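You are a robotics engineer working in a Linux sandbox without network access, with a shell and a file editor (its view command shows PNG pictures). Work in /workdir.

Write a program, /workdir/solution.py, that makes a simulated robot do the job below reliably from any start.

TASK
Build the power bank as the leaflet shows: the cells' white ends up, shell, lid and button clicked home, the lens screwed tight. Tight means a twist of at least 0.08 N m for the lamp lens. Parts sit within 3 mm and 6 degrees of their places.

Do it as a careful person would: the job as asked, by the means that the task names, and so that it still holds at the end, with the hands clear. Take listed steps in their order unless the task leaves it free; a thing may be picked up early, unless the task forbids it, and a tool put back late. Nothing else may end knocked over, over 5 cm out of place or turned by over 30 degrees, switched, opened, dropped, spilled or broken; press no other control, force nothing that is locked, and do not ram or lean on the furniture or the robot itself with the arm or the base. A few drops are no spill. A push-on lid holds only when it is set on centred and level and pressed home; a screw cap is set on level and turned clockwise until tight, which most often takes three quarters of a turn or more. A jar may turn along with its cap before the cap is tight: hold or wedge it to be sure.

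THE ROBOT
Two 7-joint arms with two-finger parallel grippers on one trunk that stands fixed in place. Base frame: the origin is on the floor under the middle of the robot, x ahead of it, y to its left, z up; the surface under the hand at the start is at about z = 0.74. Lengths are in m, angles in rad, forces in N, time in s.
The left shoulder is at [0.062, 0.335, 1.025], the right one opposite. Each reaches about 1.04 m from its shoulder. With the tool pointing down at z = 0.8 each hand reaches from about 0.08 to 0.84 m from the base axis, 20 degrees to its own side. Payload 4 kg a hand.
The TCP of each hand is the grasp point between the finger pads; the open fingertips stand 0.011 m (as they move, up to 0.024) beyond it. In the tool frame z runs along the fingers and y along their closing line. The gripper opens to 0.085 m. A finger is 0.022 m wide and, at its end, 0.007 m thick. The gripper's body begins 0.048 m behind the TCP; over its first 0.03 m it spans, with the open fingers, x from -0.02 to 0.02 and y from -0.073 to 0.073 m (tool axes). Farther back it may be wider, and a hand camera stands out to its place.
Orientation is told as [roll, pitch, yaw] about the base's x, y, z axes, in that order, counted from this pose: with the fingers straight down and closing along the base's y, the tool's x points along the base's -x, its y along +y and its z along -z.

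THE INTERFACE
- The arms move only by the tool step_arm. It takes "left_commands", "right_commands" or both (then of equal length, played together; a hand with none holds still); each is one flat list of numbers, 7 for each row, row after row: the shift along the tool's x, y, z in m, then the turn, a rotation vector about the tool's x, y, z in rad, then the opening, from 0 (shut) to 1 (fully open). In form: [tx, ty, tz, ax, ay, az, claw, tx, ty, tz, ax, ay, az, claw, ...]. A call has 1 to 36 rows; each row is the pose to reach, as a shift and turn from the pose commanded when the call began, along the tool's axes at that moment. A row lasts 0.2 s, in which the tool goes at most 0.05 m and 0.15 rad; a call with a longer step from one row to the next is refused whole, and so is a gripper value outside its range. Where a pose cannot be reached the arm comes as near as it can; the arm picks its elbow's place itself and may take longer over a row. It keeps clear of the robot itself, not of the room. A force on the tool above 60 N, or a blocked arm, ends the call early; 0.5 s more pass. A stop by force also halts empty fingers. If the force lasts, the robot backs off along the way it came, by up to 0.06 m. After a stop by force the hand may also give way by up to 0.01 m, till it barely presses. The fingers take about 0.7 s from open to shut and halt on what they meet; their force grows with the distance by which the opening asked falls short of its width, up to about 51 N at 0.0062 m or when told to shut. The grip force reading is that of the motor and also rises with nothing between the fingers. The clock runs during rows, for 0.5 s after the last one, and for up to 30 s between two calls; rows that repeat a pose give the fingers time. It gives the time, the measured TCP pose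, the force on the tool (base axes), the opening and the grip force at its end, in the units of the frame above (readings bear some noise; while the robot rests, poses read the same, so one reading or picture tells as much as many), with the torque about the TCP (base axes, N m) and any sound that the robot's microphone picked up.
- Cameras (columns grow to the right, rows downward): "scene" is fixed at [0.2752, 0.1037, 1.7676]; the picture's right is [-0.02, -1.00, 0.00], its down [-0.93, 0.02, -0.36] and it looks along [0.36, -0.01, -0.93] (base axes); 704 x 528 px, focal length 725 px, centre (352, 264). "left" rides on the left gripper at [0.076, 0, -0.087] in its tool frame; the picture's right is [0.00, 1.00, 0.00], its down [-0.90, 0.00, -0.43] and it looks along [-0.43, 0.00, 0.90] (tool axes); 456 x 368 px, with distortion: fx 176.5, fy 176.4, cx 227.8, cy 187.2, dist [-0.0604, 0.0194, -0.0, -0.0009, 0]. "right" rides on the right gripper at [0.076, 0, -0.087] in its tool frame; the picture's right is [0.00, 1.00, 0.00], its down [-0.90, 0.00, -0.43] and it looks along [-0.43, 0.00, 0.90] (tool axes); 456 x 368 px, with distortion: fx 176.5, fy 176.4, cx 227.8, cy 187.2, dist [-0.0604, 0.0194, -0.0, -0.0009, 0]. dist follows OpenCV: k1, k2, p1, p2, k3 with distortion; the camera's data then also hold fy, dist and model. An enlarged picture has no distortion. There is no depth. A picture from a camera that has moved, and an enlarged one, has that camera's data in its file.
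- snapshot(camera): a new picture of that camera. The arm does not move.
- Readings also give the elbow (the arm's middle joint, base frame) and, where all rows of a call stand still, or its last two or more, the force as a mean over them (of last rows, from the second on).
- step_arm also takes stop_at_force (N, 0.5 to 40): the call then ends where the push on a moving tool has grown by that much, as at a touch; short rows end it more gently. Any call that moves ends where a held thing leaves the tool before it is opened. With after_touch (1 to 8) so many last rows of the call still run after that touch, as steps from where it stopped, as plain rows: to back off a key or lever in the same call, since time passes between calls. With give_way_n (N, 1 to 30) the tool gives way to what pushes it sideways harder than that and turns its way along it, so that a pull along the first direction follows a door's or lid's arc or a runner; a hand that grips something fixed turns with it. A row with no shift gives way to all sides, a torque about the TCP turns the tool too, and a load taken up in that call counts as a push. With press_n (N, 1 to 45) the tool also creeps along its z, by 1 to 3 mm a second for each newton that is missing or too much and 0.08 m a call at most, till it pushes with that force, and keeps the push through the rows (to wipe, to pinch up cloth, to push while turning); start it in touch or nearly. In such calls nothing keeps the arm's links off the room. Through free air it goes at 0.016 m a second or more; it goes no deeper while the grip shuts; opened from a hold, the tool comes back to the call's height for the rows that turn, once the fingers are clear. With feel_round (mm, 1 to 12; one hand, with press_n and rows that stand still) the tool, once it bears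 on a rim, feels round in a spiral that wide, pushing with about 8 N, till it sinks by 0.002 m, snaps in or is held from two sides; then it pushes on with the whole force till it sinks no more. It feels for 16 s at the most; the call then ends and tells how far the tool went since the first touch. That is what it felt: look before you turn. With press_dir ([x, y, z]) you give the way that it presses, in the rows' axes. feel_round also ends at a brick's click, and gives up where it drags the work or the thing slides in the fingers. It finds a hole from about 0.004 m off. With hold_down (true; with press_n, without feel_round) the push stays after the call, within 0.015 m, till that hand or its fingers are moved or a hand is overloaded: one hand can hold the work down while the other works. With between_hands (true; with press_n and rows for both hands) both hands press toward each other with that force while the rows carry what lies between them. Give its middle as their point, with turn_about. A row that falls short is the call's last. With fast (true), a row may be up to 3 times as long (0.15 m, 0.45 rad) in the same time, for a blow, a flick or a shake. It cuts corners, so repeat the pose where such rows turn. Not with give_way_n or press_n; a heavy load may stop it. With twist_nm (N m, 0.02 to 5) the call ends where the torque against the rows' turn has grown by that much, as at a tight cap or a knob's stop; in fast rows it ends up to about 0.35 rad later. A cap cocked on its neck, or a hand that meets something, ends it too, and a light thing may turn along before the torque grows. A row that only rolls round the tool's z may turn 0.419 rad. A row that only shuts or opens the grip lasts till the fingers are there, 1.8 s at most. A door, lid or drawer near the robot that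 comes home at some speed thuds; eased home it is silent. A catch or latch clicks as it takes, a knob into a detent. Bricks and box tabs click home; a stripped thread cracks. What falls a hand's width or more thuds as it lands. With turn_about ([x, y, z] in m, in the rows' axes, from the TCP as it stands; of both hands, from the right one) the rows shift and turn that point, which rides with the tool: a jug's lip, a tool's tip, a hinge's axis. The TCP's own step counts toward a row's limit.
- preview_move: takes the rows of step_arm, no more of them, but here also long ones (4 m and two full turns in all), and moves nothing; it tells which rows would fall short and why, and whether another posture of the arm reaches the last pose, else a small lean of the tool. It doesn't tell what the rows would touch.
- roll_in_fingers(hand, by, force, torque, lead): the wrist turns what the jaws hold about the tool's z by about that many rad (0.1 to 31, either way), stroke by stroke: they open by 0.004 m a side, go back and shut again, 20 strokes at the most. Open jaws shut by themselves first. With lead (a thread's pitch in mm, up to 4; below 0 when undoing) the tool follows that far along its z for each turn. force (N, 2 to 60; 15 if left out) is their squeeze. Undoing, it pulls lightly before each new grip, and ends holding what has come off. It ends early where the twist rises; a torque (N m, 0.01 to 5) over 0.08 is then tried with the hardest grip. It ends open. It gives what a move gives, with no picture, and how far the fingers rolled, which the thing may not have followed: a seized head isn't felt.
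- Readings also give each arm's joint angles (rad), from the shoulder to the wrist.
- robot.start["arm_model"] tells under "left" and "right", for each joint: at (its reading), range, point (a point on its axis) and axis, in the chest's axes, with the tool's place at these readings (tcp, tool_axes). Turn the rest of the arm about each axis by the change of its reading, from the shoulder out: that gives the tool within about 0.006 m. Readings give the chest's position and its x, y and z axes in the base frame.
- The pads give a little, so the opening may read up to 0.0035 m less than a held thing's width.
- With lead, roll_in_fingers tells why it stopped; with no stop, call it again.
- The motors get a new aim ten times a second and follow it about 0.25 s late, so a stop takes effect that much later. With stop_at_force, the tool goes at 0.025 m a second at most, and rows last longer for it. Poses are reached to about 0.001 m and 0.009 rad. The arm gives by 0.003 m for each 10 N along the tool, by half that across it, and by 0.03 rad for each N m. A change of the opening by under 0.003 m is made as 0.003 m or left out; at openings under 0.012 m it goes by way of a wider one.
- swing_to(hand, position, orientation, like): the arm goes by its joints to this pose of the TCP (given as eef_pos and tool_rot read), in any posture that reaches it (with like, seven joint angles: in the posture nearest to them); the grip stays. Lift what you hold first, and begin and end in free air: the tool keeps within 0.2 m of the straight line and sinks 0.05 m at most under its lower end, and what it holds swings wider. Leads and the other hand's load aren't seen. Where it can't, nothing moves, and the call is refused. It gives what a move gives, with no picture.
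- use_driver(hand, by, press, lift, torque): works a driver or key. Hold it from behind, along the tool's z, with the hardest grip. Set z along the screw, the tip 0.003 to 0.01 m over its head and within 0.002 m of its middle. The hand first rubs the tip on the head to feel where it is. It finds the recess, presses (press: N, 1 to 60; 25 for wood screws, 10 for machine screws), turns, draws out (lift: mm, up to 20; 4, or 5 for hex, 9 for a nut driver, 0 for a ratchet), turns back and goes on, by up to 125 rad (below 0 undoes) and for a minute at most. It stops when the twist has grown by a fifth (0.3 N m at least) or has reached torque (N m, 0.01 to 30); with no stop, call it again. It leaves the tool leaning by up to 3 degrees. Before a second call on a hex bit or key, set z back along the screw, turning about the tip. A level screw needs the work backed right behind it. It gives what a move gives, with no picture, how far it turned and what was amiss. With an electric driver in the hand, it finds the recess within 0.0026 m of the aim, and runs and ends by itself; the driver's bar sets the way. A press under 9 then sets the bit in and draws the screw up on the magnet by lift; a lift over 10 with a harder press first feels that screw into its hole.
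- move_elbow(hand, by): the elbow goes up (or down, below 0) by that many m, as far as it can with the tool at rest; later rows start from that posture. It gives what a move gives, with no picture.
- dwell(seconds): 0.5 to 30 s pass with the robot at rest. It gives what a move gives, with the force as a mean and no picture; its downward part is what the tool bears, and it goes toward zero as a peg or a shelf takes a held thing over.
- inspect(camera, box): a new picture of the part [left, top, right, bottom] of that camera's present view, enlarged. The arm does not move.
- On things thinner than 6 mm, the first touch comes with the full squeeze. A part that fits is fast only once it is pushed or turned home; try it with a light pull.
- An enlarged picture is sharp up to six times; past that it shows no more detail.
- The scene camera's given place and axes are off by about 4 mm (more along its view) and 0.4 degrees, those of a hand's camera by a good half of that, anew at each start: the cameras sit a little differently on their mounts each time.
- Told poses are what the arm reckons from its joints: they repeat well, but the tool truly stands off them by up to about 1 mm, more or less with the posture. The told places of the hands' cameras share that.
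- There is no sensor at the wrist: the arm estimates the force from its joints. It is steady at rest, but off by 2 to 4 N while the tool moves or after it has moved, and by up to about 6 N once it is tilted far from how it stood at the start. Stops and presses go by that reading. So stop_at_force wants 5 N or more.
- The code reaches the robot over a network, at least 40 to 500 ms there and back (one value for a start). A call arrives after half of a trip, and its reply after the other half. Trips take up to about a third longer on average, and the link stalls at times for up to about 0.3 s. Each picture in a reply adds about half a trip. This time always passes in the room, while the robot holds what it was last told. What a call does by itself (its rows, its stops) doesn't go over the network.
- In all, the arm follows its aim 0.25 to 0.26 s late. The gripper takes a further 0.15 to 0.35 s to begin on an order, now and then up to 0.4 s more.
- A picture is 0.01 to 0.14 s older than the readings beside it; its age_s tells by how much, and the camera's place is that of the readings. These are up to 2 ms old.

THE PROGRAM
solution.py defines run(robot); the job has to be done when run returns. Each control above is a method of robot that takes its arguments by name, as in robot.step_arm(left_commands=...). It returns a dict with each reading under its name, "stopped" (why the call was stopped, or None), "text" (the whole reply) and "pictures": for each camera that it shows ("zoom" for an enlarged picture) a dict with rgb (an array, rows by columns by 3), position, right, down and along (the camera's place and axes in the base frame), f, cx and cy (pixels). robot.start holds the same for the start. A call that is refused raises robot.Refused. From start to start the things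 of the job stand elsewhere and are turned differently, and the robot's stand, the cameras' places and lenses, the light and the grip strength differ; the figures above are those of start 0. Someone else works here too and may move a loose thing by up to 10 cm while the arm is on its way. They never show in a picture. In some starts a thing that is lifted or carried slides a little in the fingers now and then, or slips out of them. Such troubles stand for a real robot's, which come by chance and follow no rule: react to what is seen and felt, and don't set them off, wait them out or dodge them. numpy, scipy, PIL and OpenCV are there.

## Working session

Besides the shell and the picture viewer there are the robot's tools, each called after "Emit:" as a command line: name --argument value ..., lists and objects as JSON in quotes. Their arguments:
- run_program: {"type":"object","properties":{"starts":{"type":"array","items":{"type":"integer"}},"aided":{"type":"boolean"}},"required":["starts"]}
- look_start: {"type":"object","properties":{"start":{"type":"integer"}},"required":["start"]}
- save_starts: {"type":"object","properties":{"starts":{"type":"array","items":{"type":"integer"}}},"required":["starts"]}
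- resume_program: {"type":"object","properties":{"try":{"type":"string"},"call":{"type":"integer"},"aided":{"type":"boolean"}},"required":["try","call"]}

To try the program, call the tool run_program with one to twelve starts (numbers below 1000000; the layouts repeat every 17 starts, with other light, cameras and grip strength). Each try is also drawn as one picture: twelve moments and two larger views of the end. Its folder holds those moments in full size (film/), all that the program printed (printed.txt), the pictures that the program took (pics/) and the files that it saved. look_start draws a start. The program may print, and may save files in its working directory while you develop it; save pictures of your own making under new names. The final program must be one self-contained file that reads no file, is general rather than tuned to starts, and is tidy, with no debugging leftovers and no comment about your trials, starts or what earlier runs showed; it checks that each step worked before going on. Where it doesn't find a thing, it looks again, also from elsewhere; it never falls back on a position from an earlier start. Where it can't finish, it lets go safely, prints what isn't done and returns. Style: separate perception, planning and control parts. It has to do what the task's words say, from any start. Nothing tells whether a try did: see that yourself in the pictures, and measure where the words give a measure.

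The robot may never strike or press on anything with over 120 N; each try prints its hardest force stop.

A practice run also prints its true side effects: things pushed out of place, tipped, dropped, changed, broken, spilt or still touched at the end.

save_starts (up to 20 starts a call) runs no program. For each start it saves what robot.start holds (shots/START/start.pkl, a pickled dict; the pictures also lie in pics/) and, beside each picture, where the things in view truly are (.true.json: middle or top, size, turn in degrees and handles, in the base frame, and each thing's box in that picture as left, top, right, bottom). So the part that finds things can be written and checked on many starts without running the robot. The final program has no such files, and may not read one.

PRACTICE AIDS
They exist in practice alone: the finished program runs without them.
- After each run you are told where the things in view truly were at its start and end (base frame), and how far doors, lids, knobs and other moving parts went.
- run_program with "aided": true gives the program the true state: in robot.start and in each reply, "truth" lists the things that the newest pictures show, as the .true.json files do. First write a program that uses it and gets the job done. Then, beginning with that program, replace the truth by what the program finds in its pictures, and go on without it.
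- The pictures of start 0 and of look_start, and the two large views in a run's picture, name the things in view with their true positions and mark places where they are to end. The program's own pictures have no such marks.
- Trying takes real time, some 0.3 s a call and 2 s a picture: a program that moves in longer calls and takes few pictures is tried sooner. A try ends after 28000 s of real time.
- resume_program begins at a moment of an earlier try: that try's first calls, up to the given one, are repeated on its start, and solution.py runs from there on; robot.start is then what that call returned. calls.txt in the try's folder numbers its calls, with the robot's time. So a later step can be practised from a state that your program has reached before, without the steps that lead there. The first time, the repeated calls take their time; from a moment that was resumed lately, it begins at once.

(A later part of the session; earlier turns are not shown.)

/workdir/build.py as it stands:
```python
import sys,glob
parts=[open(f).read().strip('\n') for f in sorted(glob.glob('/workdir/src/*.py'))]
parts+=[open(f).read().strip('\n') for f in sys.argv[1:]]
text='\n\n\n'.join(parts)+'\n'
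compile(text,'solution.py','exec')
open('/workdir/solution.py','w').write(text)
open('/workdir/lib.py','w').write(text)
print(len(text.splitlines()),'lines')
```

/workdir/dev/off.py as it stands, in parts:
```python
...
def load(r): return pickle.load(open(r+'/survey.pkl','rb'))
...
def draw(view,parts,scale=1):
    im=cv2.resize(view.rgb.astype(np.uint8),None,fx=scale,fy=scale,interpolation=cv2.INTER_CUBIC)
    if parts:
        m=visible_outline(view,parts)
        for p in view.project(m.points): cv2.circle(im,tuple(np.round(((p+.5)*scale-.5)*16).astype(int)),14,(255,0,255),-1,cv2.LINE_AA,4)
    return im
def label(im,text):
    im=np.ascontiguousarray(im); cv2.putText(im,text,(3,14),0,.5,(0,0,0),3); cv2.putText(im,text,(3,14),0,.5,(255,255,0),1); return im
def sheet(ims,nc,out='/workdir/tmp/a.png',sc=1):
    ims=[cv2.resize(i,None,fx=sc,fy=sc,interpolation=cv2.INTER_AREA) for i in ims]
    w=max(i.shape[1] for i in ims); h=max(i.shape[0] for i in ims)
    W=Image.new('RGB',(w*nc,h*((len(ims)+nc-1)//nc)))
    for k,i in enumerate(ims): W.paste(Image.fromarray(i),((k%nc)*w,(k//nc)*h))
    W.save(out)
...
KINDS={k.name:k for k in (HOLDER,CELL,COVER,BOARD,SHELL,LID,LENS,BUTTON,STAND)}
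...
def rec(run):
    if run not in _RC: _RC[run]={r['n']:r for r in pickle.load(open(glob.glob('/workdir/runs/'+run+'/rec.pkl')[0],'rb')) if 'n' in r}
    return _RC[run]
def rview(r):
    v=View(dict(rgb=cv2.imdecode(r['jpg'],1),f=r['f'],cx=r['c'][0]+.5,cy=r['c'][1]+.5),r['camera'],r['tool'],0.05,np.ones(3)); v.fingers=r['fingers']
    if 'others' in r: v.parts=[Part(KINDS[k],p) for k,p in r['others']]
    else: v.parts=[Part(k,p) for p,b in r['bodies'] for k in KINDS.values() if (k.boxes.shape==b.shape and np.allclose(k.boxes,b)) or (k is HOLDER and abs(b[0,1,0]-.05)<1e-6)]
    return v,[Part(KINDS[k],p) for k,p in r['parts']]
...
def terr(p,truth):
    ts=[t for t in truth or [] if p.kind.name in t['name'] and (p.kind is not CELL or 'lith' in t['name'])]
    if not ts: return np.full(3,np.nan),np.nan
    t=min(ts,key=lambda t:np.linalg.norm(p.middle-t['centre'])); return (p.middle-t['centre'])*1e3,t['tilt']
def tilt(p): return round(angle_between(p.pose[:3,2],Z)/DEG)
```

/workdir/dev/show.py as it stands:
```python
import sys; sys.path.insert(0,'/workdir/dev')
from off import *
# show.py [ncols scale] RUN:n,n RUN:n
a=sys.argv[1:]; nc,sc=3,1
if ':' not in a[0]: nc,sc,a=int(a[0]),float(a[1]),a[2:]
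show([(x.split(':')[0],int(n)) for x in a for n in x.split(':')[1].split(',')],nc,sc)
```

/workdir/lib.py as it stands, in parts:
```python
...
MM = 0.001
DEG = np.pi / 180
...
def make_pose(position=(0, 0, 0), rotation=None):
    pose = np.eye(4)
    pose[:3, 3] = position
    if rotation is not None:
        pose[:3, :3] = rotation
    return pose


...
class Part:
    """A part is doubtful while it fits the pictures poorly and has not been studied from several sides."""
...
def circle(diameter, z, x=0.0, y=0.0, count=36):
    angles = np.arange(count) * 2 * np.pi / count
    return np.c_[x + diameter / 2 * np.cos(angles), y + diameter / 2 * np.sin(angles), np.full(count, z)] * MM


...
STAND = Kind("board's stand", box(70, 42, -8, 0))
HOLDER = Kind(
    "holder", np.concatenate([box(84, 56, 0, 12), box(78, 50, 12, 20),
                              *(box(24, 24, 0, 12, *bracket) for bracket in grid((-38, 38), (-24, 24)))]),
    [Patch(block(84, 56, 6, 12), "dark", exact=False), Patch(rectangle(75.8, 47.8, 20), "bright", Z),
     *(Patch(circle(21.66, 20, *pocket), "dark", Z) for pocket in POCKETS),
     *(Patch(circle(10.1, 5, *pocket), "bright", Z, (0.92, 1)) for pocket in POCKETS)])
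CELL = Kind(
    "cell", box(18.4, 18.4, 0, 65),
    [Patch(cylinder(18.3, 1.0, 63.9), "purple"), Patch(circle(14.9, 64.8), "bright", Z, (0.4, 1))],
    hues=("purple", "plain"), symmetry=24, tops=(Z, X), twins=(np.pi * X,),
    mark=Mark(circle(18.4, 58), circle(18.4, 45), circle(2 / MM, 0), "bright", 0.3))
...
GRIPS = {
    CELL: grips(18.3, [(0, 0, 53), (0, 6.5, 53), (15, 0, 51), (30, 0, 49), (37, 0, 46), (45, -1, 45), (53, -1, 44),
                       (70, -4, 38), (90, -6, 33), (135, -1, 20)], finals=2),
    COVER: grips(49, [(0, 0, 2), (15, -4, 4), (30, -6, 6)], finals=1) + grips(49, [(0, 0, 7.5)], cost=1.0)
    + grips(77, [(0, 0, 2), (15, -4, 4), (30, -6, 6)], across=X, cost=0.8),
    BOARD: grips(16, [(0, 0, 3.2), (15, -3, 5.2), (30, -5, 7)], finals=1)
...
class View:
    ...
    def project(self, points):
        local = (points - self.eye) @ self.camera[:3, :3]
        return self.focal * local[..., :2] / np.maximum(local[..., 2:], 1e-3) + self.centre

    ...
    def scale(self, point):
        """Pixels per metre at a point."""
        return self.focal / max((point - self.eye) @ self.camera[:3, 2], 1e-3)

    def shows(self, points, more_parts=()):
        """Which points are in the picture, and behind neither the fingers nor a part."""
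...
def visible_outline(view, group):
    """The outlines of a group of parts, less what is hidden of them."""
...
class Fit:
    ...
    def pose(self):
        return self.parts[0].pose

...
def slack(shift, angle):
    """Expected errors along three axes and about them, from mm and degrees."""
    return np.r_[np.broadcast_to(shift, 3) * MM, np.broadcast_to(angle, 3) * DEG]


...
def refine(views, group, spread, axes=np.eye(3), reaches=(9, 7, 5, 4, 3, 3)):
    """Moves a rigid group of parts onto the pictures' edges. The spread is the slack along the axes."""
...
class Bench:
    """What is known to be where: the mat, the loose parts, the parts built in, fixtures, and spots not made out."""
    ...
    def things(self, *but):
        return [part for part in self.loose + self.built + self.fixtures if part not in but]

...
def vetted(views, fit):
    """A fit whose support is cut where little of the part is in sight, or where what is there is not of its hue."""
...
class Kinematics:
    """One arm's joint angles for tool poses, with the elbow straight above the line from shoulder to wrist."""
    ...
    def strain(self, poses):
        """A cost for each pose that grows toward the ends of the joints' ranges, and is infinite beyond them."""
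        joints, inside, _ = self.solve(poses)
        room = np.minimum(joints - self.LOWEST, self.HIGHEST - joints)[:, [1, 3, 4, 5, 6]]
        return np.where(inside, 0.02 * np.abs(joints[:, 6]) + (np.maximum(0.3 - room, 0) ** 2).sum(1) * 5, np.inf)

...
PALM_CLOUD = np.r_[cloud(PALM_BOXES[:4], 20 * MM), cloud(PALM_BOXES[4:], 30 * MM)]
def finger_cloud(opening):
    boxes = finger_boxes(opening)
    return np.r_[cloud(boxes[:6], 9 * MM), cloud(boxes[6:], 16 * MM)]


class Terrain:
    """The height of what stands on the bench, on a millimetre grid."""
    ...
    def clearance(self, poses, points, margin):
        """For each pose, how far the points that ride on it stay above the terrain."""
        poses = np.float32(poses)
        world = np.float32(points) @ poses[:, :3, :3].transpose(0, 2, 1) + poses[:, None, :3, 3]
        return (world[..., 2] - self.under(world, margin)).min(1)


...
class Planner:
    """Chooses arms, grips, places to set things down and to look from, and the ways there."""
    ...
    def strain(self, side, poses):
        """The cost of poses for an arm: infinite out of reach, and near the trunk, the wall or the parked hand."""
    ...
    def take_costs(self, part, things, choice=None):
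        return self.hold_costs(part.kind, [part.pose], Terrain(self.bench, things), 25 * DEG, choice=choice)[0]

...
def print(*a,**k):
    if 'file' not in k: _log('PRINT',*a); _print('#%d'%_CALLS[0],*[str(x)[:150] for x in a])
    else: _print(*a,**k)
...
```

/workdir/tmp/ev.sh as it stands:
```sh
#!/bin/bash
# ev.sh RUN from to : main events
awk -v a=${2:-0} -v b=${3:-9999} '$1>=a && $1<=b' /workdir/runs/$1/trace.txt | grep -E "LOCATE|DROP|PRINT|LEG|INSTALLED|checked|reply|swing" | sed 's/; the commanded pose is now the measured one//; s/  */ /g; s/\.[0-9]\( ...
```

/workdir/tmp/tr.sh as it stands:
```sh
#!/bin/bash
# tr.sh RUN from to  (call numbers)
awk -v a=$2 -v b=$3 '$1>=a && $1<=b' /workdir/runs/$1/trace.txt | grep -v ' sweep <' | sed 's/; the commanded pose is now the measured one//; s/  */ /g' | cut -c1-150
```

```bash
cd /workdir; tmp/ev.sh 021_start54 170 335; echo ...; tmp/ev.sh 021_start54 640 830 | head -20; echo; tmp/ev.sh 021_start55 225 435
```

```text
 179 343 INSTALLED cell
 179 343 LEG cell [530 448 778] t0 left w18 0>0 [510 399 778] c2 3.9s
 183 353 LEG cell [530 449 778] t0 left w18 0>0 seat c0 0.5s
 192 368 reply step_arm stopped in row 14 (left hand): the held thing left the tool ['heard: thud']
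 192 368 PRINT cell: stopped in row 14 (left hand): the held thing left the tool
 210 403 LOCATE cell <62> <63> <64> cell [464 138 755] t91 s0.86 e58 err[0 0 0] tilt 90 2s
 210 403 LEG cell [464 138 755] t89 left w18 37>53 [510 159 778] c2 3.5s
 213 413 checked cell [463 137 754] t89 err[-0 -0 -0] tilt 90 
 228 440 LEG cell [510 159 778] t0 left w18 0>0 seat c0 0.5s
 247 476 INSTALLED cell
 247 476 LEG board [686 -29 753] t0 left w16 15>15 [610 339 751] c0 0.8s
 251 481 LEG board [684 -28 759] t0 left w16 15>15 [610 339 751] c0 1.3s
 268 511 NO LEG
 288 554 swing left [-0 0 -0. 1 0. 1 1]
 296 558 PRINT cell: there is no way to take it
 298 569 LEG cell [749 101 755] t100 right w18 35>45 [510 279 755] c6 3.7s
 302 579 NO LEG
 304 588 swing right [ 0 0 0. 1 -0. 1 1]
 324 628 swing left [-0 0 -0. 1 0. 1 1]
 332 632 PRINT cell: there is no way to take it
 334 643 NO LEG
...
 643 1296 LOCATE board <238> <239> <240> board [575 221 751] t2 s0.86 e158 err[-0 0 0] tilt 0 53s
 643 1296 LEG board [575 221 751] t2 left w16 2>0 seat c0 0.2s
 646 1330 checked board [575 221 752. ] t1 err[-0 0 1. ] tilt 0 
 662 1354 INSTALLED board
 662 1354 LEG shell [565 -77 774] t90 left w2 45>45 [561 -80 783. ] c3 1.7s
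 668 1375 swing left [-0 0 -0. 1 0. 1 1]
 672 1384 LEG shell [565 -80 774] t90 left w2 45>45 [561 -80 783. ] c3 1.7s
 674 1399 swing right [ 0 0 -0. 1 0. 1 1]
 680 1419 swing left [-0 0 -0. 1 0. 1 1]
 684 1428 LEG shell [565 -80 774] t90 left w2 45>45 [561 -80 783. ] c3 1.9s
 686 1443 swing right [ 0 0 -0. 1 0. 1 1]
 692 1462 swing left [-0 0 -0. 1 0. 1 1]
 696 1471 LEG shell [565 -80 774] t90 left w2 45>45 [561 -80 783. ] c3 1.9s
 698 1486 swing right [ 0 0 -0. 1 0. 1 1]
 704 1506 swing left [-0 0 -0. 1 0. 1 1]
 708 1515 LEG shell [565 -80 774] t90 left w2 45>45 [561 -80 783. ] c3 1.9s
 710 1530 swing right [ 0 0 -0. 1 0. 1 1]
 713 1537 checked shell [564 -86 773] t90 err[-0 -6 -0] tilt 90 doubt 
 726 1564 LOCATE shell <260> <261> <262> shell [565 -79. 774] t90 s0.97 e138 err[0 1. 0] tilt 90 8s
 726 1564 LEG shell [565 -79. 774] t90 left w2 45>45 [561 -80 783. ] c3 1.8s

 229 536 DROP cover tilt [708 190 805]
 229 536 PRINT cover: thrown
 233 547 swing right [-0 0 -0. 1 0. 1 1]
 248 580 LOCATE cover <70> <71> <72> cover [711 212 755] t0 s0.88 e228 err[-0 0 0] tilt 0 16s
 248 580 LEG cover [711 212 755] t0 left w49 0>0 seat c0 0.3s
 252 605 checked cover [711 212 755] t0 err[-0 0 0] tilt 0 
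 271 646 INSTALLED cover
 271 646 LEG board [ 735 -180 758] t0 right w16 0>0 seat c0 0.3s
 273 654 swing left [-0 0 -0. 1 0. 1 1]
 280 660 LEG board [ 735 -181 758] t1 right w16 1>0 seat c0 0.3s
 287 672 LEG board [ 735 -181 758. ] t1 right w16 1>0 seat c0 0.3s
 294 684 LEG board [ 735 -180 758. ] t1 right w16 1>0 seat c0 0.3s
 301 697 LEG board [ 735 -181 758. ] t1 right w16 1>0 seat c0 0.4s
 308 709 LEG board [ 735 -181 758. ] t1 right w16 1>0 seat c0 0.3s
 315 721 LEG board [ 735 -180 758] t0 right w16 0>0 seat c0 0.4s
 322 734 LEG board [ 735 -180 758] t0 right w16 0>0 seat c0 0.2s
 329 746 LEG board [ 735 -181. 757] t1 right w16 1>0 seat c0 0.3s
 336 758 LEG board [ 735 -181. 758. ] t1 right w16 1>0 seat c0 0.3s
 343 771 LEG board [ 735 -181. 758] t1 right w16 1>0 seat c0 0.2s
 350 783 LEG board [ 735 -181 758] t1 right w16 1>0 seat c0 0.3s
 357 795 PRINT FAILED the board could not be built in
 360 807 LEG shell [ 624 -134 773] t90 left w2 45>45 [ 608 -170 783. ] c2 1.6s
 362 815 swing right [-0 0 -0. 1 -0. 1 1]
 379 854 LEG shell [ 608 -170 783. ] t0 right w56 0>0 seat c0 0.2s
 381 861 swing left [-0 0 -0. 1 0. 1 1]
 394 891 DROP shell edge [608 9 844]
 394 891 PRINT shell: thrown
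 402 910 swing right [-0 0 0. 1 -0. 1 1]
 413 937 LOCATE shell <149> <150> <151> shell [622 76 789] t90 s0.98 e69 err[-0 0 1] tilt 90 12s
 413 937 NO LEG
 423 971 swing left [-0 0 -0. 1 0. 1 1]
 432 986 PRINT shell: there is no way to take it
 434 992 NO LEG
```

View /workdir/runs/021_start54/film.png

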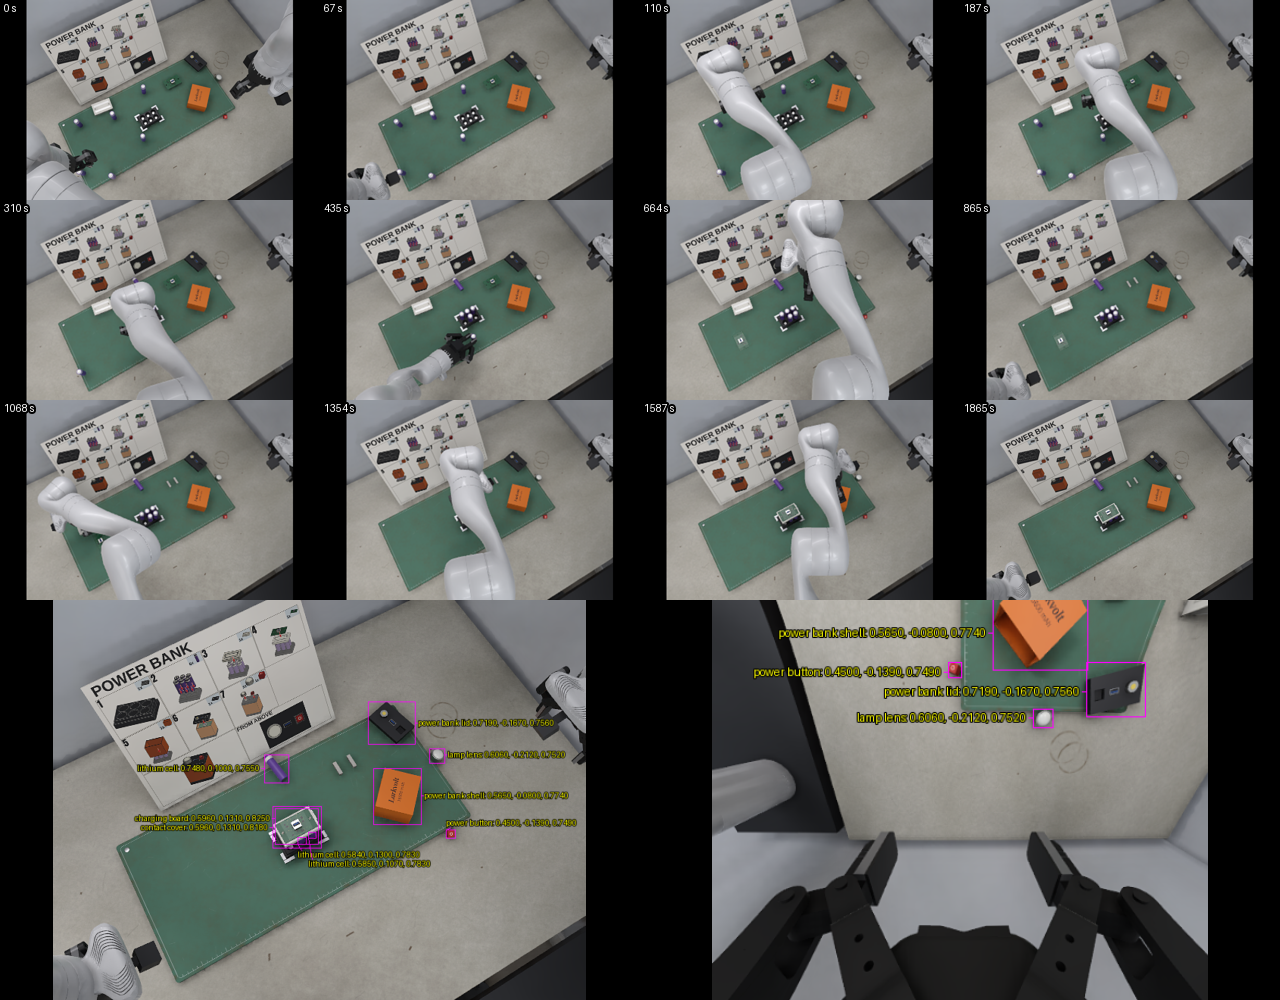

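```bash
cd /workdir; tmp/tr.sh 021_start55 271 296; echo; tmp/tr.sh 021_start54 662 700;  echo; tmp/tr.sh 021_start54 40 85
```

```text
 271 646 built <79> cover s0.89 e95 [ 0.3 -0.1 0.2 0. 0. -0. ] err[-0.9 0.4 0.2] tilt 0
 271 646 INSTALLED cover
 271 646 LEG board [ 735.5 -180.8 758.9] t0 right w16 0>0 seat c0.5 0.3s
 273 654 swing left [-0.4 0.3 -0. 1.6 0. 1.3 1.9]
 276 660 identify <80> board [ 735.7 -181.1 758.1] t1 s0.95 err[ 0.7 -1.1 -0.9] tilt 0
 278 660 identify <82> button [ 659.5 -156. 754.1] t92 s0.52 err[118.5 211. 7.1] tilt 90
 279 660 identify <83> button [ 659.1 -169.9 753. ] t90 s0.37 2
 280 660 identify <84> cell [ 818.5 -163.4 749.2] t90 s0.37 3
 280 660 LEG board [ 735.7 -181.1 758.1] t1 right w16 1>0 seat c0.6 0.3s
 283 672 identify <85> board [ 735.6 -181.1 758. ] t1 s0.96 err[ 0.6 -1.1 -1. ] tilt 0
 285 672 identify <87> button [ 659.7 -155.8 754.3] t77 s0.53 err[118.7 211.2 7.3] tilt 90
 286 672 identify <88> button [ 649.8 -178.4 753. ] t90 s0.35 2
 287 672 identify <89> cell [ 818.3 -162.4 749.2] t90 s0.37 3
 287 672 LEG board [ 735.6 -181.1 758. ] t1 right w16 1>0 seat c0.5 0.3s
 290 684 identify <90> board [ 735.6 -180.9 758. ] t1 s0.95 err[ 0.6 -0.9 -1. ] tilt 0
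 292 684 identify <92> button [ 659.6 -155.7 754.2] t92 s0.55 err[118.6 211.3 7.2] tilt 90
 293 684 identify <93> button [ 634.7 -189.3 753. ] t90 s0.32 2
 294 684 identify <94> cell [ 818.3 -154.9 749.2] t90 s0.37 3
 294 684 LEG board [ 735.6 -180.9 758. ] t1 right w16 1>0 seat c0.5 0.3s

 662 1354 built <245> board s0.88 e61 [ 0.3 0.4 1.2 -0. 0. -0.2] err[0.3 0.2 1.5] tilt 0
 662 1354 INSTALLED board
 662 1354 LEG shell [565.4 -77.9 774.8] t90 left w2 45>45 [561.2 -80.6 783. ] c3.3 1.7s
 665 1362 identify <246> shell [568.7 -70.7 777.8] t91 s0.78 err[3.7 9.3 3.8] tilt 90
 668 1375 swing left [-0.4 0.3 -0. 1.6 0. 1.3 1.9]
 672 1384 identify <248> shell [565.4 -80.4 774.5] t90 s1.00 err[ 0.4 -0.4 0.5] tilt 90
 672 1384 examined shell [565.4 -80.4 774.5] t90 True
 672 1384 LEG shell [565.4 -80.4 774.5] t90 left w2 45>45 [561.2 -80.6 783. ] c3.3 1.7s
 674 1399 swing right [ 0.1 0.2 -0. 1.6 0. 1.3 1.4]
 677 1406 identify <249> shell [569.8 -67. 778.5] t90 s0.76 err[ 4.8 13. 4.5] tilt 90
 680 1419 swing left [-0.4 0.3 -0. 1.6 0. 1.3 1.9]
 684 1428 identify <251> shell [565.3 -80.2 774.4] t90 s1.00 err[ 0.3 -0.2 0.4] tilt 90
 684 1428 examined shell [565.3 -80.2 774.4] t90 True
 684 1428 LEG shell [565.3 -80.2 774.4] t90 left w2 45>45 [561.2 -80.6 783. ] c3.3 1.9s
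 686 1443 swing right [ 0.1 0.2 -0. 1.6 0. 1.3 1.4]
 689 1450 identify <252> shell [568.5 -71.6 777.8] t91 s0.81 err[3.5 8.4 3.8] tilt 90
 692 1462 swing left [-0.4 0.3 -0. 1.6 0. 1.3 1.9]
 696 1471 identify <254> shell [565.3 -80.2 774.4] t90 s1.00 err[ 0.3 -0.2 0.4] tilt 90
 696 1471 examined shell [565.3 -80.2 774.4] t90 True
 696 1471 LEG shell [565.3 -80.2 774.4] t90 left w2 45>45 [561.2 -80.6 783. ] c3.3 1.9s
 698 1486 swing right [ 0.1 0.2 -0. 1.6 0. 1.3 1.4]

 41 78 swing right [ 0.1 0.2 -0. 1.6 0. 1.3 1.4]
 44 83 identify <19> cell [667.4 252. 778.6] t0 s0.97 err[0.4 1. 0.6] tilt 0
 47 89 feel True l left [-0.4 0.1 0.1] F [-0.9 -0.3 1. ] w30.0 q [ 0.2 0.9 0.2 1.1 -0.2 1.1 0.2]
 49 91 reply step_arm stopped in row 5 (left hand): the held thing left the tool []
 49 91 PRINT cell: the fingers did not get hold of the cell
 55 102 identify <22> cell [666.6 252. 778.8] t0 s0.97 err[-0.4 1. 0.8] tilt 0
 66 122 LOCATE cell <23> <24> <25> cell [666.7 252. 778.7] t0 s0.97 e80 err[-0.3 1. 0.7] tilt 0 5s
 66 122 LEG cell [666.7 252. 778.7] t0 left w18 0>0 seat c0.0 0.9s
 69 132 identify <26> cell [666.8 252.3 778.6] t0 s0.98 err[-0.2 1.3 0.6] tilt 0
 69 132 checked cell [666.8 252.3 778.8] t0 err[-0.2 1.3 0.8] tilt 0 
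 72 138 feel True l left [0.1 0.2 0. ] F [-0.5 -0.2 1. ] w30.5 q [ 0.2 0.9 0.2 1.1 -0.2 1.1 0.2]
 74 141 took w18.5
 77 145 built <28> holder s1.00 e157 [-0.3 -0.1 0.1 0. 0.1 -0. ] err[0.1 1.2 0.1] tilt 0
 80 149 held <29> cell s0.99 [-0.4 -0.1 0.7] [ 0. -0. 0.] err[-0.1 0.8 -0.1] tilt 0
 82 154 feel True l left [0.9 0.3 2.8] F [-1. 1.3 4.4] w18.5 q [ 0.5 0.8 0.2 1.3 -0.2 1. 0. ]
 85 157 built <30> cell s0.92 e31 [-0.3 0.9 0.2 0. 0.1 0.1] err[0.4 0.5 0.7] tilt 0
 85 157 INSTALLED cell
 85 157 LEG cell [706.2 95.8 778.5] t0 left w18 0>0 seat c0.1 0.8s
```

```bash
cd /workdir; python3 dev/show.py 3 1 021_start55:81,82,84 021_start54:246,249,248; tmp/tr.sh 021_start54 86 130 | cut -c1-110
```

```text
 88 162 identify <31> cell [706.1 96. 778.7] t0 s0.98 err[0.1 1. 0.7] tilt 0
 91 167 feel True l left [-0.5 -0.4 0. ] F [-1.9 0.3 -0.2] w30.0 q [ 0.4 1.1 0.2 0.7 -0.2 1.4 -0. ]
 93 171 reply step_arm stopped in row 5 (left hand): the held thing left the tool []
 93 171 PRINT cell: the fingers did not get hold of the cell
 107 198 LOCATE cell <33> <34> <35> cell [580.9 132.8 842.3] t158 s0.19 e58 err[-26.1 1.8 59.3] tilt 0 3s
 118 224 LOCATE cell <36> <37> <38> cell [747.7 101.1 755.5] t90 s0.85 e57 err[-0.3 1.1 0.5] tilt 90 2s
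 118 224 LEG cell [463.4 357. 778.6] t0 left w18 0>0 seat c0.0 0.7s
 121 232 identify <39> cell [463.1 357.1 778.3] t0 s0.96 err[0.1 1.1 0.3] tilt 0
 124 237 feel True l left [ 0.1 -0.1 0.3] F [-0.3 0.7 0.2] w30.5 q [ 0.1 0.5 0.3 2. -0.2 0.7 0.3]
 126 241 took w18.5
 129 245 built <41> holder s0.98 e141 [-0.3 0.5 -0. 0.1 0.1 0.1] err[ 0.5 1.5 -0. ] tilt 0
```

View /workdir/tmp/a.png

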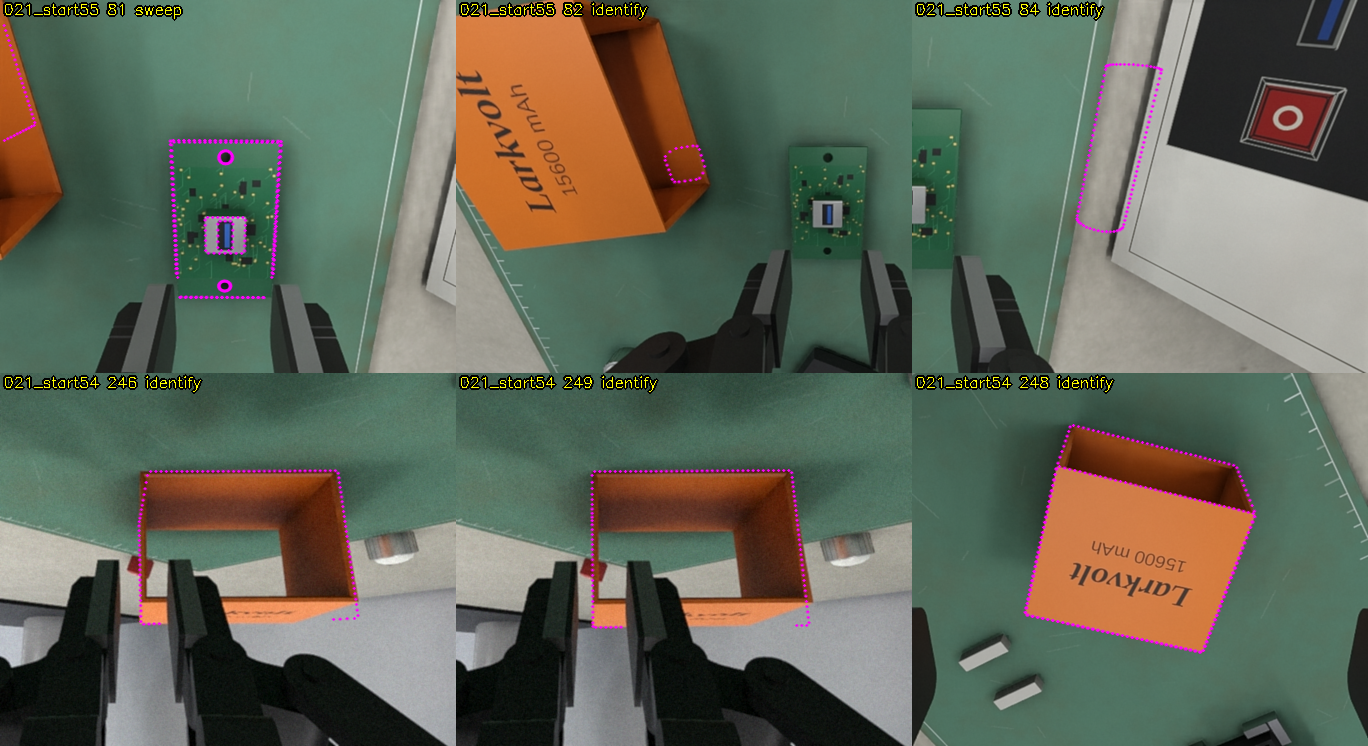

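```bash
cd /workdir; python3 build.py; tmp/tr.sh 021_start55 0 270 | grep shell; cat > tmp/t1.py <<'EOF'
import sys; sys.path.insert(0,'/workdir/dev')
from off import *
run='021_start54'; _,(good,)=rview(rec(run)[248]); ims=[]
for n in (246,249,252):
    r=rec(run)[n]; v,(p,)=rview(r)
    k=refine([v],[good],slack((2,2,.7),1.5)); print(k.support,vetted([v],k).support,k.extent,terr(k.parts[0],r['truth']),v.shows(good.skin).mean())
    ims.append(draw(v,k.parts,2))
sheet(ims[:2],2,sc=.8)
EOF
python3 tmp/t1.py
```

```text
1958 lines
 24 47 identify <10> shell [ 620.2 -119.2 787.7] t90 s0.84 err[-3.8 14.8 13.7] tilt 90
 32 64 identify <14> shell [ 620.7 -140.6 774. ] t90 s0.22 1
 39 76 identify <19> shell [ 624.8 -138.2 777.1] t90 s0.66 err[ 0.8 -4.2 3.1] tilt 90
 45 87 identify <23> shell [ 624. -140. 774.] t90 s0.26 1
0.5508662045404327 0.5508662045404327 69.79133751892175 (array([-0.1 ,  1.09,  0.08]), 90) 0.7494959677419355
0.5039904213213889 0.5039904213213889 71.39670566447015 (array([3.04, 4.12, 1.13]), 90) 0.7505040322580645
0.5404489450640138 0.5404489450640138 69.75857152255406 (array([-0.31,  0.52,  0.05]), 90) 0.7505040322580645
```

View /workdir/tmp/a.png

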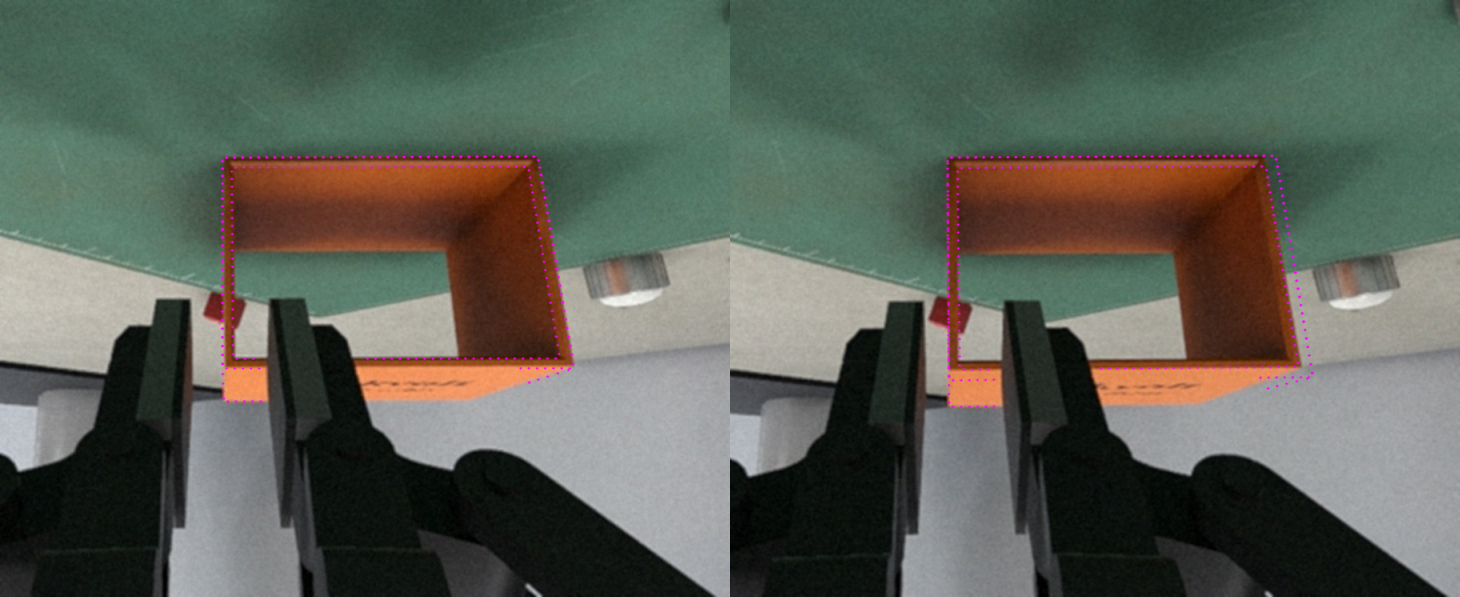

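```bash
cd /workdir; ls shots | tr '\n' ' '; cat >> dev/off.py <<'EOF'
def world(run,n,nbuilt=None):
    """Bench and planner as they were at sweep record n."""
    r=rec(run)[n]; assert r['tag']=='sweep'; b=Bench(r['mat'])
    for k,p in r['parts']:
        part=Part(KINDS[k],p,True)
        if part.kind is STAND: b.fixtures.append(part)
        elif part.kind is HOLDER or b.built: b.built.append(part)
        else: b.loose.append(part)
    s=pickle.load(open('/workdir/shots/%d/start.pkl'%(int(run.split('start')[1])%17),'rb'))
    chest=make_pose(s["chest position"],np.transpose(s["chest axes"]))
    return b,Planner(b,{sd:Kinematics(s['arm_model'][sd],chest) for sd in Planner.SIDES})
def sweep_at(run,call):
    import re
    ls=[l.split() for l in open(glob.glob('/workdir/runs/'+run+'/trace.txt')[0]) if ' sweep <' in l]
    return int([l for l in ls if int(l[0])<=call][-1][-1].strip('<>'))
EOF
cat > tmp/t1.py <<'EOF'
import sys; sys.path.insert(0,'/workdir/dev')
from off import *
run='021_start54'; b,P=world(run,sweep_at(run,267))
for p in b.things(): print(p.kind.name,p.middle*1e3,tilt(p))
c=[p for p in b.loose if p.kind is CELL][0]; print(c.pose[:3,2])
s=P.take_costs(c,b.things(c)); print(s.min(-1))
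keep=P.crowding; P.crowding=lambda t,tools,g:np.zeros(len(tools)); print(P.take_costs(c,b.things(c)).min(-1)); P.crowding=keep
T=Terrain(b,b.things(c))
for i,g in enumerate(GRIPS[CELL]):
    tools=c.pose@CELL.spins@g.tool; ok=(tools[:,2,2]<-np.cos(63*DEG))&(abs(tools[:,2,1])<.43)
    if ok.any(): print(i,np.degrees(np.arccos(-tools[ok,2,2])).round(),T.clearance(tools[ok],finger_cloud(g.opening),2*MM)*1e3,T.clearance(tools[ok],PALM_CLOUD,7*MM)*1e3,P.strain('left',tools[ok]))
EOF
python3 tmp/t1.py
```

```text
0 1 10 11 12 13 14 15 16 2 3 4 5 6 7 8 9 cover [731.92 275.08 756.36] 0
shell [565.   -78.01 774.79] 90
button [ 450.19 -136.1   749.5 ] 98
lid [ 718.87 -165.34  756.08] 0
lens [ 606.82 -210.6   752.45] 12
cell [747.75 101.15 755.47] 90
holder [595.63 131.25 756.  ] 0
cell [607.13 131.24 783.5 ] 0
cell [584.13 131.25 783.5 ] 0
cell [607.11 107.24 783.5 ] 0
cell [607.15 155.24 783.5 ] 0
cell [584.11 107.25 783.5 ] 0
board's stand [734.82 416.29 760.58] 180
[0.99 0.12 0.01]
[[inf inf inf inf inf inf inf inf inf inf inf inf inf inf inf inf inf inf inf inf inf inf inf inf inf inf inf inf inf inf inf inf inf inf inf inf inf inf]
 [inf inf inf inf inf inf inf inf inf inf inf inf inf inf inf inf inf inf inf inf inf inf inf inf inf inf inf inf inf inf inf inf inf inf inf inf inf inf]]
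[[ inf  inf  inf  inf  inf  inf  inf  inf  inf  inf  inf  inf  inf  inf  inf  inf  inf  inf  inf  inf  inf  inf  inf  inf  inf  inf  inf  inf  inf  inf 0.34  inf  inf
  0.34 0.49 0.47 0.47 0.49]
 [ inf  inf  inf  inf  inf  inf  inf  inf  inf  inf  inf  inf  inf  inf  inf  inf  inf  inf  inf  inf  inf  inf  inf  inf  inf  inf  inf  inf  inf  inf  inf  inf  inf
   inf 0.47 0.47 0.47 0.47]]
10 [60. 60. 62. 62.] [ -87.8  -104.17 -117.62  -96.16] [-1142.99 -1155.48 -1173.93 -1161.92] [inf inf inf inf]
11 [60. 60. 62. 62.] [ -87.8  -104.17 -117.62  -96.16] [-1142.99 -1155.48 -1173.93 -1161.92] [inf inf inf inf]
12 [62. 60. 60. 62.] [ -96.16  -87.8  -104.17 -117.62] [-1161.92 -1142.99 -1155.48 -1173.93] [inf inf inf inf]
13 [62. 60. 60. 62.] [ -96.16  -87.8  -104.17 -117.62] [-1161.92 -1142.99 -1155.48 -1173.93] [inf inf inf inf]
14 [53. 53. 56. 56.] [-67.13 -81.44 -95.54 -74.11] [-1099.73 -1109.01 -1130.6  -1116.19] [inf inf inf inf]
15 [53. 53. 56. 56.] [-67.13 -81.44 -95.54 -74.11] [-1099.73 -1109.01 -1130.6  -1116.19] [inf inf inf inf]
16 [56. 53. 53. 56.] [-74.11 -67.13 -81.44 -95.54] [-1116.19 -1099.73 -1109.01 -1130.6 ] [inf inf inf inf]
17 [56. 53. 53. 56.] [-74.11 -67.13 -81.44 -95.54] [-1116.19 -1099.73 -1109.01 -1130.6 ] [inf inf inf inf]
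18 [45. 45. 49. 49.] [-46.95 -58.97 -73.72 -52.3 ] [ -221.04 -1055.98 -1081.16  -227.51] [inf inf inf inf]
19 [45. 45. 49. 49.] [-46.95 -58.97 -73.72 -52.3 ] [ -160.09 -1055.98 -1081.16  -174.77] [inf inf inf inf]
20 [49. 45. 45. 49.] [-52.3  -46.95 -58.97 -73.72] [ -174.77  -160.09 -1055.98 -1081.16] [inf inf inf inf]
21 [49. 45. 45. 49.] [-52.3  -46.95 -58.97 -73.72] [ -227.51  -221.04 -1055.98 -1081.16] [inf inf inf inf]
22 [37. 37. 42. 42.] [-22.14 -36.44 -51.84 -30.43] [-193.8  -197.95 -205.94 -197.42] [inf inf inf inf]
23 [37. 37. 42. 42.] [-22.14 -36.44 -51.84 -30.43] [-114.77 -128.77 -157.87 -130.01] [inf inf inf inf]
24 [42. 37. 37. 42.] [-30.43 -22.14 -36.44 -51.84] [-130.01 -114.77 -128.77 -157.87] [inf inf inf inf]
25 [42. 37. 37. 42.] [-30.43 -22.14 -36.44 -51.84] [-197.42 -193.8  -197.95 -205.94] [inf inf inf inf]
26 [21. 21. 29. 30.] [ 0.66  0.74 -6.82 -4.46] [-110.35 -114.59 -127.59 -114.75] [inf inf inf inf]
27 [21. 21. 29. 30.] [ 0.66  0.74 -6.82 -4.46] [-32.48 -40.94 -54.84 -37.69] [inf inf inf inf]
28 [30. 21. 21. 29.] [-4.46  0.66  0.74 -6.82] [-37.69 -32.48 -40.94 -54.84] [inf inf inf inf]
29 [30. 21. 21. 29.] [-4.46  0.66  0.74 -6.82] [-114.75 -110.35 -114.59 -127.59] [inf inf inf inf]
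30 [ 8.  7. 22. 23.] [ 1.32  1.4  -3.78 -3.85] [ -4.8  -13.25 -33.05 -11.61] [0.08  inf  inf 0.  ]
31 [ 8.  7. 22. 23.] [ 1.32  1.4  -3.78 -3.85] [59.94 50.94 28.16 41.25] [inf inf inf inf]
32 [23.  8.  7. 22.] [-3.85  1.32  1.4  -3.78] [41.25 59.94 50.94 28.16] [inf inf inf inf]
33 [23.  8.  7. 22.] [-3.85  1.32  1.4  -3.78] [-11.61  -4.8  -13.25 -33.05] [0.   0.08  inf  inf]
34 [46. 46. 49. 50.] [ 0.09  0.17 -4.94 -5.01] [-24.44 -20.25  13.62 -31.15] [ inf 0.06 0.03  inf]
35 [46. 46. 49. 50.] [ 0.09  0.17 -4.94 -5.01] [-51.93 -47.75 -44.49 -56.76] [ inf 0.04 0.03  inf]
36 [50. 46. 46. 49.] [-5.01  0.09  0.17 -4.94] [-56.76 -51.93 -47.75 -44.49] [ inf  inf 0.04 0.03]
37 [50. 46. 46. 49.] [-5.01  0.09  0.17 -4.94] [-31.15 -24.44 -20.25  13.62] [ inf  inf 0.06 0.03]
```

```bash
cd /workdir; tmp/ev.sh 021_start56 226 535 | grep -v swing; tmp/tr.sh 021_start56 280 312 | grep -E "built|held|feel"; echo; tmp/ev.sh 021_start53 440 1000 | grep -v swing
```

```text
 228 450 DROP cover tilt [662 402 817]
 228 450 PRINT cover: thrown
 245 483 LOCATE cover <68> <69> <70> cover [680 425 756] t0 s0.94 e228 err[1 0 1] tilt 0 14s
 245 483 LEG cover [680 425 756] t0 left w49 0>0 seat c0 0.3s
 248 505 checked cover [680 425 755] t0 err[1 0 0] tilt 0 
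 250 505 LEG cover [680 425 755] t0 left w49 0>0 seat c0 0.3s
 253 512 checked cover [680 425 755] t0 err[1 0 0] tilt 0 
 255 512 LEG cover [680 425 755] t0 left w49 0>0 seat c0 0.4s
 258 520 checked cover [680 425 756. ] t0 err[1 0 1. ] tilt 0 
 276 552 INSTALLED cover
 276 552 LEG board [687. -28 759] t0 right w16 15>15 [512 282 751] c2 1.0s
 296 592 LEG board [512 282 751] t0 left w16 0>0 seat c0 0.3s
 311 622 DROP board edge [623 126 844]
 311 622 PRINT board: thrown
 329 661 LOCATE board <93> <94> <95> 26s
 340 709 LOCATE board <96> <97> <98> board [567 123 776] t81 s0.70 e36 err[-74 -15 24] tilt 174 48s
 344 747 checked board [567 123 776] t81 err[-74 -15 24] tilt 174 GONE
 361 783 LOCATE board <103> <104> <105> board [567 122 779] t81 s0.68 e36 err[-74 -16 27] tilt 174 43s
 365 821 checked board [567 122 779] t81 err[-74 -16 27] tilt 174 GONE
 381 855 LOCATE board <109> <110> <111> board [570 121 788] t81 s0.65 e34 err[-71 -17 36] tilt 174 48s
 385 893 checked board [570 121 788] t81 err[-71 -17 36] tilt 174 GONE
 401 926 LOCATE board <115> <116> <117> board [568 117 772] t130 s0.51 e57 err[-73 -21 20] tilt 174 42s
 412 980 LOCATE board <118> <119> <120> board [567 135 790] t117 s0.46 e79 err[-74 -3 38] tilt 174 47s
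 423 1033 LOCATE board <121> <122> <123> board [565 120. 839] t101 s0.19 e107 err[-76 -19. 87] tilt 174 50s
 434 1086 LOCATE board <124> <125> <126> board [756 408 779] t109 s0.57 e58 err[114 269 27] tilt 174 23s
 447 1127 LOCATE board <129> <130> <131> board [748 395 796] t87 s0.50 e15 err[106 256 44] tilt 174 26s
 462 1182 LOCATE board <134> <135> <136> board [643 139 753. ] t176 s0.92 e80 err[1 0 1. ] tilt 174 52s
 465 1218 checked board [643 139 753. ] t176 err[1 0 1. ] tilt 174 
 469 1226 checked board [643 139 753] t173 err[1 0 1] tilt 174 
 472 1232 checked board [643 139 752] t173 err[1 0 0] tilt 174 
 476 1242 checked board [642 140 752. ] t173 err[ 0 1 -0. ] tilt 174 
 476 1242 LEG lens [498 77 755] t0 left w28 0>0 [512 282 755] c0 1.7s
 497 1282 checked board [642 140 752. ] t173 err[ 0 1 -0. ] tilt 174 
 501 1291 checked board [643. 139 752] t172 err[1. 0 0] tilt 174 
 504 1297 checked board [643 139 752. ] t173 err[1 0 0. ] tilt 174 
 508 1307 checked board [642 140 751] t173 err[ 0 1 -0] tilt 174 
 508 1307 NO LEG
 531 1353 PRINT board: there is no way to take it
 285 572 feel True r left [-0.8 0.1 -0.5] F [-2.3 0.8 2.1] w26.8 q [ 0.6 1. 0.3 1.2 -0.2 0.8 -0.4]
 291 581 held <87> board s0.87 [ 0.8 -0. -0.6] [-0.1 -1.1 0.1] err[ 0.8 -0.3 -0.7] tilt 0
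 293 586 feel True r left [1.1 0.8 2.5] F [-4.7 1.3 5.9] w16.1 q [ 0.9 1.2 -0.1 0.8 -0. 0.9 0.3]
 304 610 feel True l left [-0.4 0.2 0.3] F [-0.4 -1. 0.3] w28.1 q [ 0.2 0.7 0.2 1.8 -0.1 0.6 0.4]

 442 1090 DROP board tilt [557 143. 823. ]
 442 1090 PRINT board: thrown
 460 1127 LOCATE board <126> <127> <128> board [559 166. 752] t1 s0.86 e158 err[-0 1. 1] tilt 0 21s
 460 1127 LEG board [559 166. 752] t1 left w16 1>0 seat c0 0.3s
 463 1155 checked board [559 166 751] t2 err[-0 1 0] tilt 0 
 479 1184 INSTALLED board
 479 1184 LEG shell [ 609 -281 774] t90 right w74 0>0 [ 558 -277. 774. ] c5 2.2s
 499 1232 LEG shell [ 558 -277. 774. ] t90 right w2 45>45 [ 558 -277. 783. ] c2 2.0s
 517 1274 LEG shell [ 558 -277. 783. ] t0 right w56 0>0 seat c0 0.3s
 530 1304 DROP shell edge [ 564. -106 848]
 530 1304 PRINT shell: thrown
 548 1337 LOCATE shell <148> <149> <150> shell [ 473 -156 783. ] t0 s0.87 e196 err[-1 0 -0. ] tilt 180 8s
 551 1350 checked shell [ 474 -155 782] t180 err[-0 1 -0] tilt 180 
 551 1350 LEG shell [ 474 -155 782] t180 left w2 45>45 [557 143. 774. ] c5 1.9s
 556 1374 checked shell [ 474 -155 782] t180 err[-0 1 -0] tilt 180 
 570 1404 LEG shell [557 143. 774. ] t90 left w2 45>45 [558. 83. 783.] c2 2.5s
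 588 1445 LEG shell [558. 83. 783.] t0 right w56 0>0 seat c0 0.3s
 611 1506 reply step_arm ['heard: snap']
 613 1511 INSTALLED shell
 613 1511 LEG lid [ 627. -401 755] t8 right w56 8>0 seat c0 0.3s
 626 1540 DROP lid edge [ 610 -113 848]
 626 1540 PRINT lid: thrown
 644 1577 LOCATE lid <169> <170> <171> 25s
 655 1628 LOCATE lid <172> <173> <174> lid [ 462 -193 775] t94 s0.44 e82 err[-197 -31 20] tilt 174 25s
 666 1678 LOCATE lid <175> <176> <177> lid [595 -50 858] t121 s0.15 e139 err[-64 111 103] tilt 174 48s
 677 1736 LOCATE lid <178> <179> <180> lid [588 -71 853] t118 s0.35 e144 err[-71 90 98] tilt 174 49s
 688 1791 LOCATE lid <181> <182> <183> 24s
 742 1932 LEG lid [ 655 -162 757] t180 right w56 15>58 [ 608 -336 787] c7 0.5s
 745 1941 checked lid [ 656 -161 756] t179 err[-3 0 1] tilt 174 doubt 
 775 2004 LOCATE lid <208> <209> <210> lid [ 610 -380 751] t174 s0.64 e190 err[-1 -0 -3] tilt 174 21s
 775 2004 LEG lid [ 610 -380 751] t174 right w56 51>58 [ 658 -336 788] c5 0.7s
 778 2031 checked lid [ 611 -380 751] t172 err[-0 -0 -3] tilt 174 
 809 2105 LOCATE lid <216> <217> <218> lid [ 627 -305 756] t1 s0.80 e261 err[-1 0 0] tilt 0 24s
 809 2105 LEG lid [ 627 -305 756] t1 right w56 1>0 seat c0 0.3s
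 812 2134 checked lid [ 628 -305 756. ] t0 err[-0 0 -0. ] tilt 0 
 834 2180 reply step_arm ['heard: snap']
 836 2184 INSTALLED lid
 836 2184 LEG lens [529 -76. 755] t0 right w28 0>0 seat c0 0.2s
 839 2191 checked lens [529 -76. 755] t0 err[-1 2. 0] tilt 0 doubt 
 851 2216 LOCATE lens <225> <226> <227> lens [529 -77 755] t1 s0.65 e94 err[-1 0 0] tilt 0 10s
 851 2216 LEG lens [529 -77 755] t1 right w28 1>0 seat c0 0.2s
 854 2234 checked lens [529 -77 755] t1 err[-1 0 0] tilt 0 
 862 2251 reply step_arm ['heard: thud']
 864 2254 DROP lens edge [562. -37 873]
 864 2254 PRINT lens: thrown
 880 2287 LOCATE lens <231> <232> <233> lens [520. -71. 756] t177 s0.60 e139 err[-1. -0. 1] tilt 174 10s
 891 2323 LOCATE lens <234> <235> <236> lens [ 454 -156. 764] t105 s0.41 e100 err[-66 -85. 9] tilt 174 6s
 902 2355 LOCATE lens <237> <238> <239> lens [597 -46 859] t76 s0.30 e62 err[ 76 24 104] tilt 174 7s
 913 2388 LOCATE lens <240> <241> <242> lens [573 -18 767] t67 s0.26 e56 err[52 52 12] tilt 174 8s
 924 2423 LOCATE lens <243> <244> <245> lens [519 -70 756] t178 s0.61 e141 err[-1 0 1] tilt 174 9s
 937 2470 LOCATE lens <246> <247> <248> lens [709 259 766] t84 s0.33 e102 err[188 330 11] tilt 174 6s
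 951 2512 LOCATE lens <249> <250> <251> lens [ 533. -399 764] t90 s0.38 e102 err[ 12. -328 9] tilt 174 5s
 962 2542 LOCATE lens <252> <253> <254> lens [ 723 -398 764] t86 s0.38 e103 err[ 202 -327 9] tilt 174 6s
```

```bash
cd /workdir; cat > tmp/crop.py <<'EOF'
# crop.py radius_mm size ncols RUN:n,n ... : crops round the first part, each with and without the model
import sys; sys.path.insert(0,'/workdir/dev')
from off import *
R0,S,nc=map(int,sys.argv[1:4]); ims=[]
for a in sys.argv[4:]:
    run,ns=a.split(':')
    for n in ns.split(','):
        r=rec(run)[int(n)]; v,ps=rview(r); p=ps[0]; c=v.project(p.middle); k=S/2/(R0*MM*v.scale(p.middle))
        im=cv2.warpAffine(v.rgb.astype(np.uint8),np.array([[k,0,S/2-c[0]*k],[0,k,S/2-c[1]*k]]),(S,S),flags=cv2.INTER_CUBIC)
        for q in v.project(visible_outline(v,ps).points)[::2]: cv2.circle(im,tuple(np.round(((q-c)*k+S/2)*16).astype(int)),12,(255,0,255),-1,cv2.LINE_AA,4)
        ims.append(label(im,'%s %s'%(run,n)))
sheet(ims,nc)
EOF
python3 tmp/crop.py 25 330 4 021_start53:231,232,233,225,226,227 ; cp tmp/a.png tmp/b.png;  python3 tmp/crop.py 65 420 3 021_start53:208,209,210 021_start56:134,135,136
```

```text
(no output)
```

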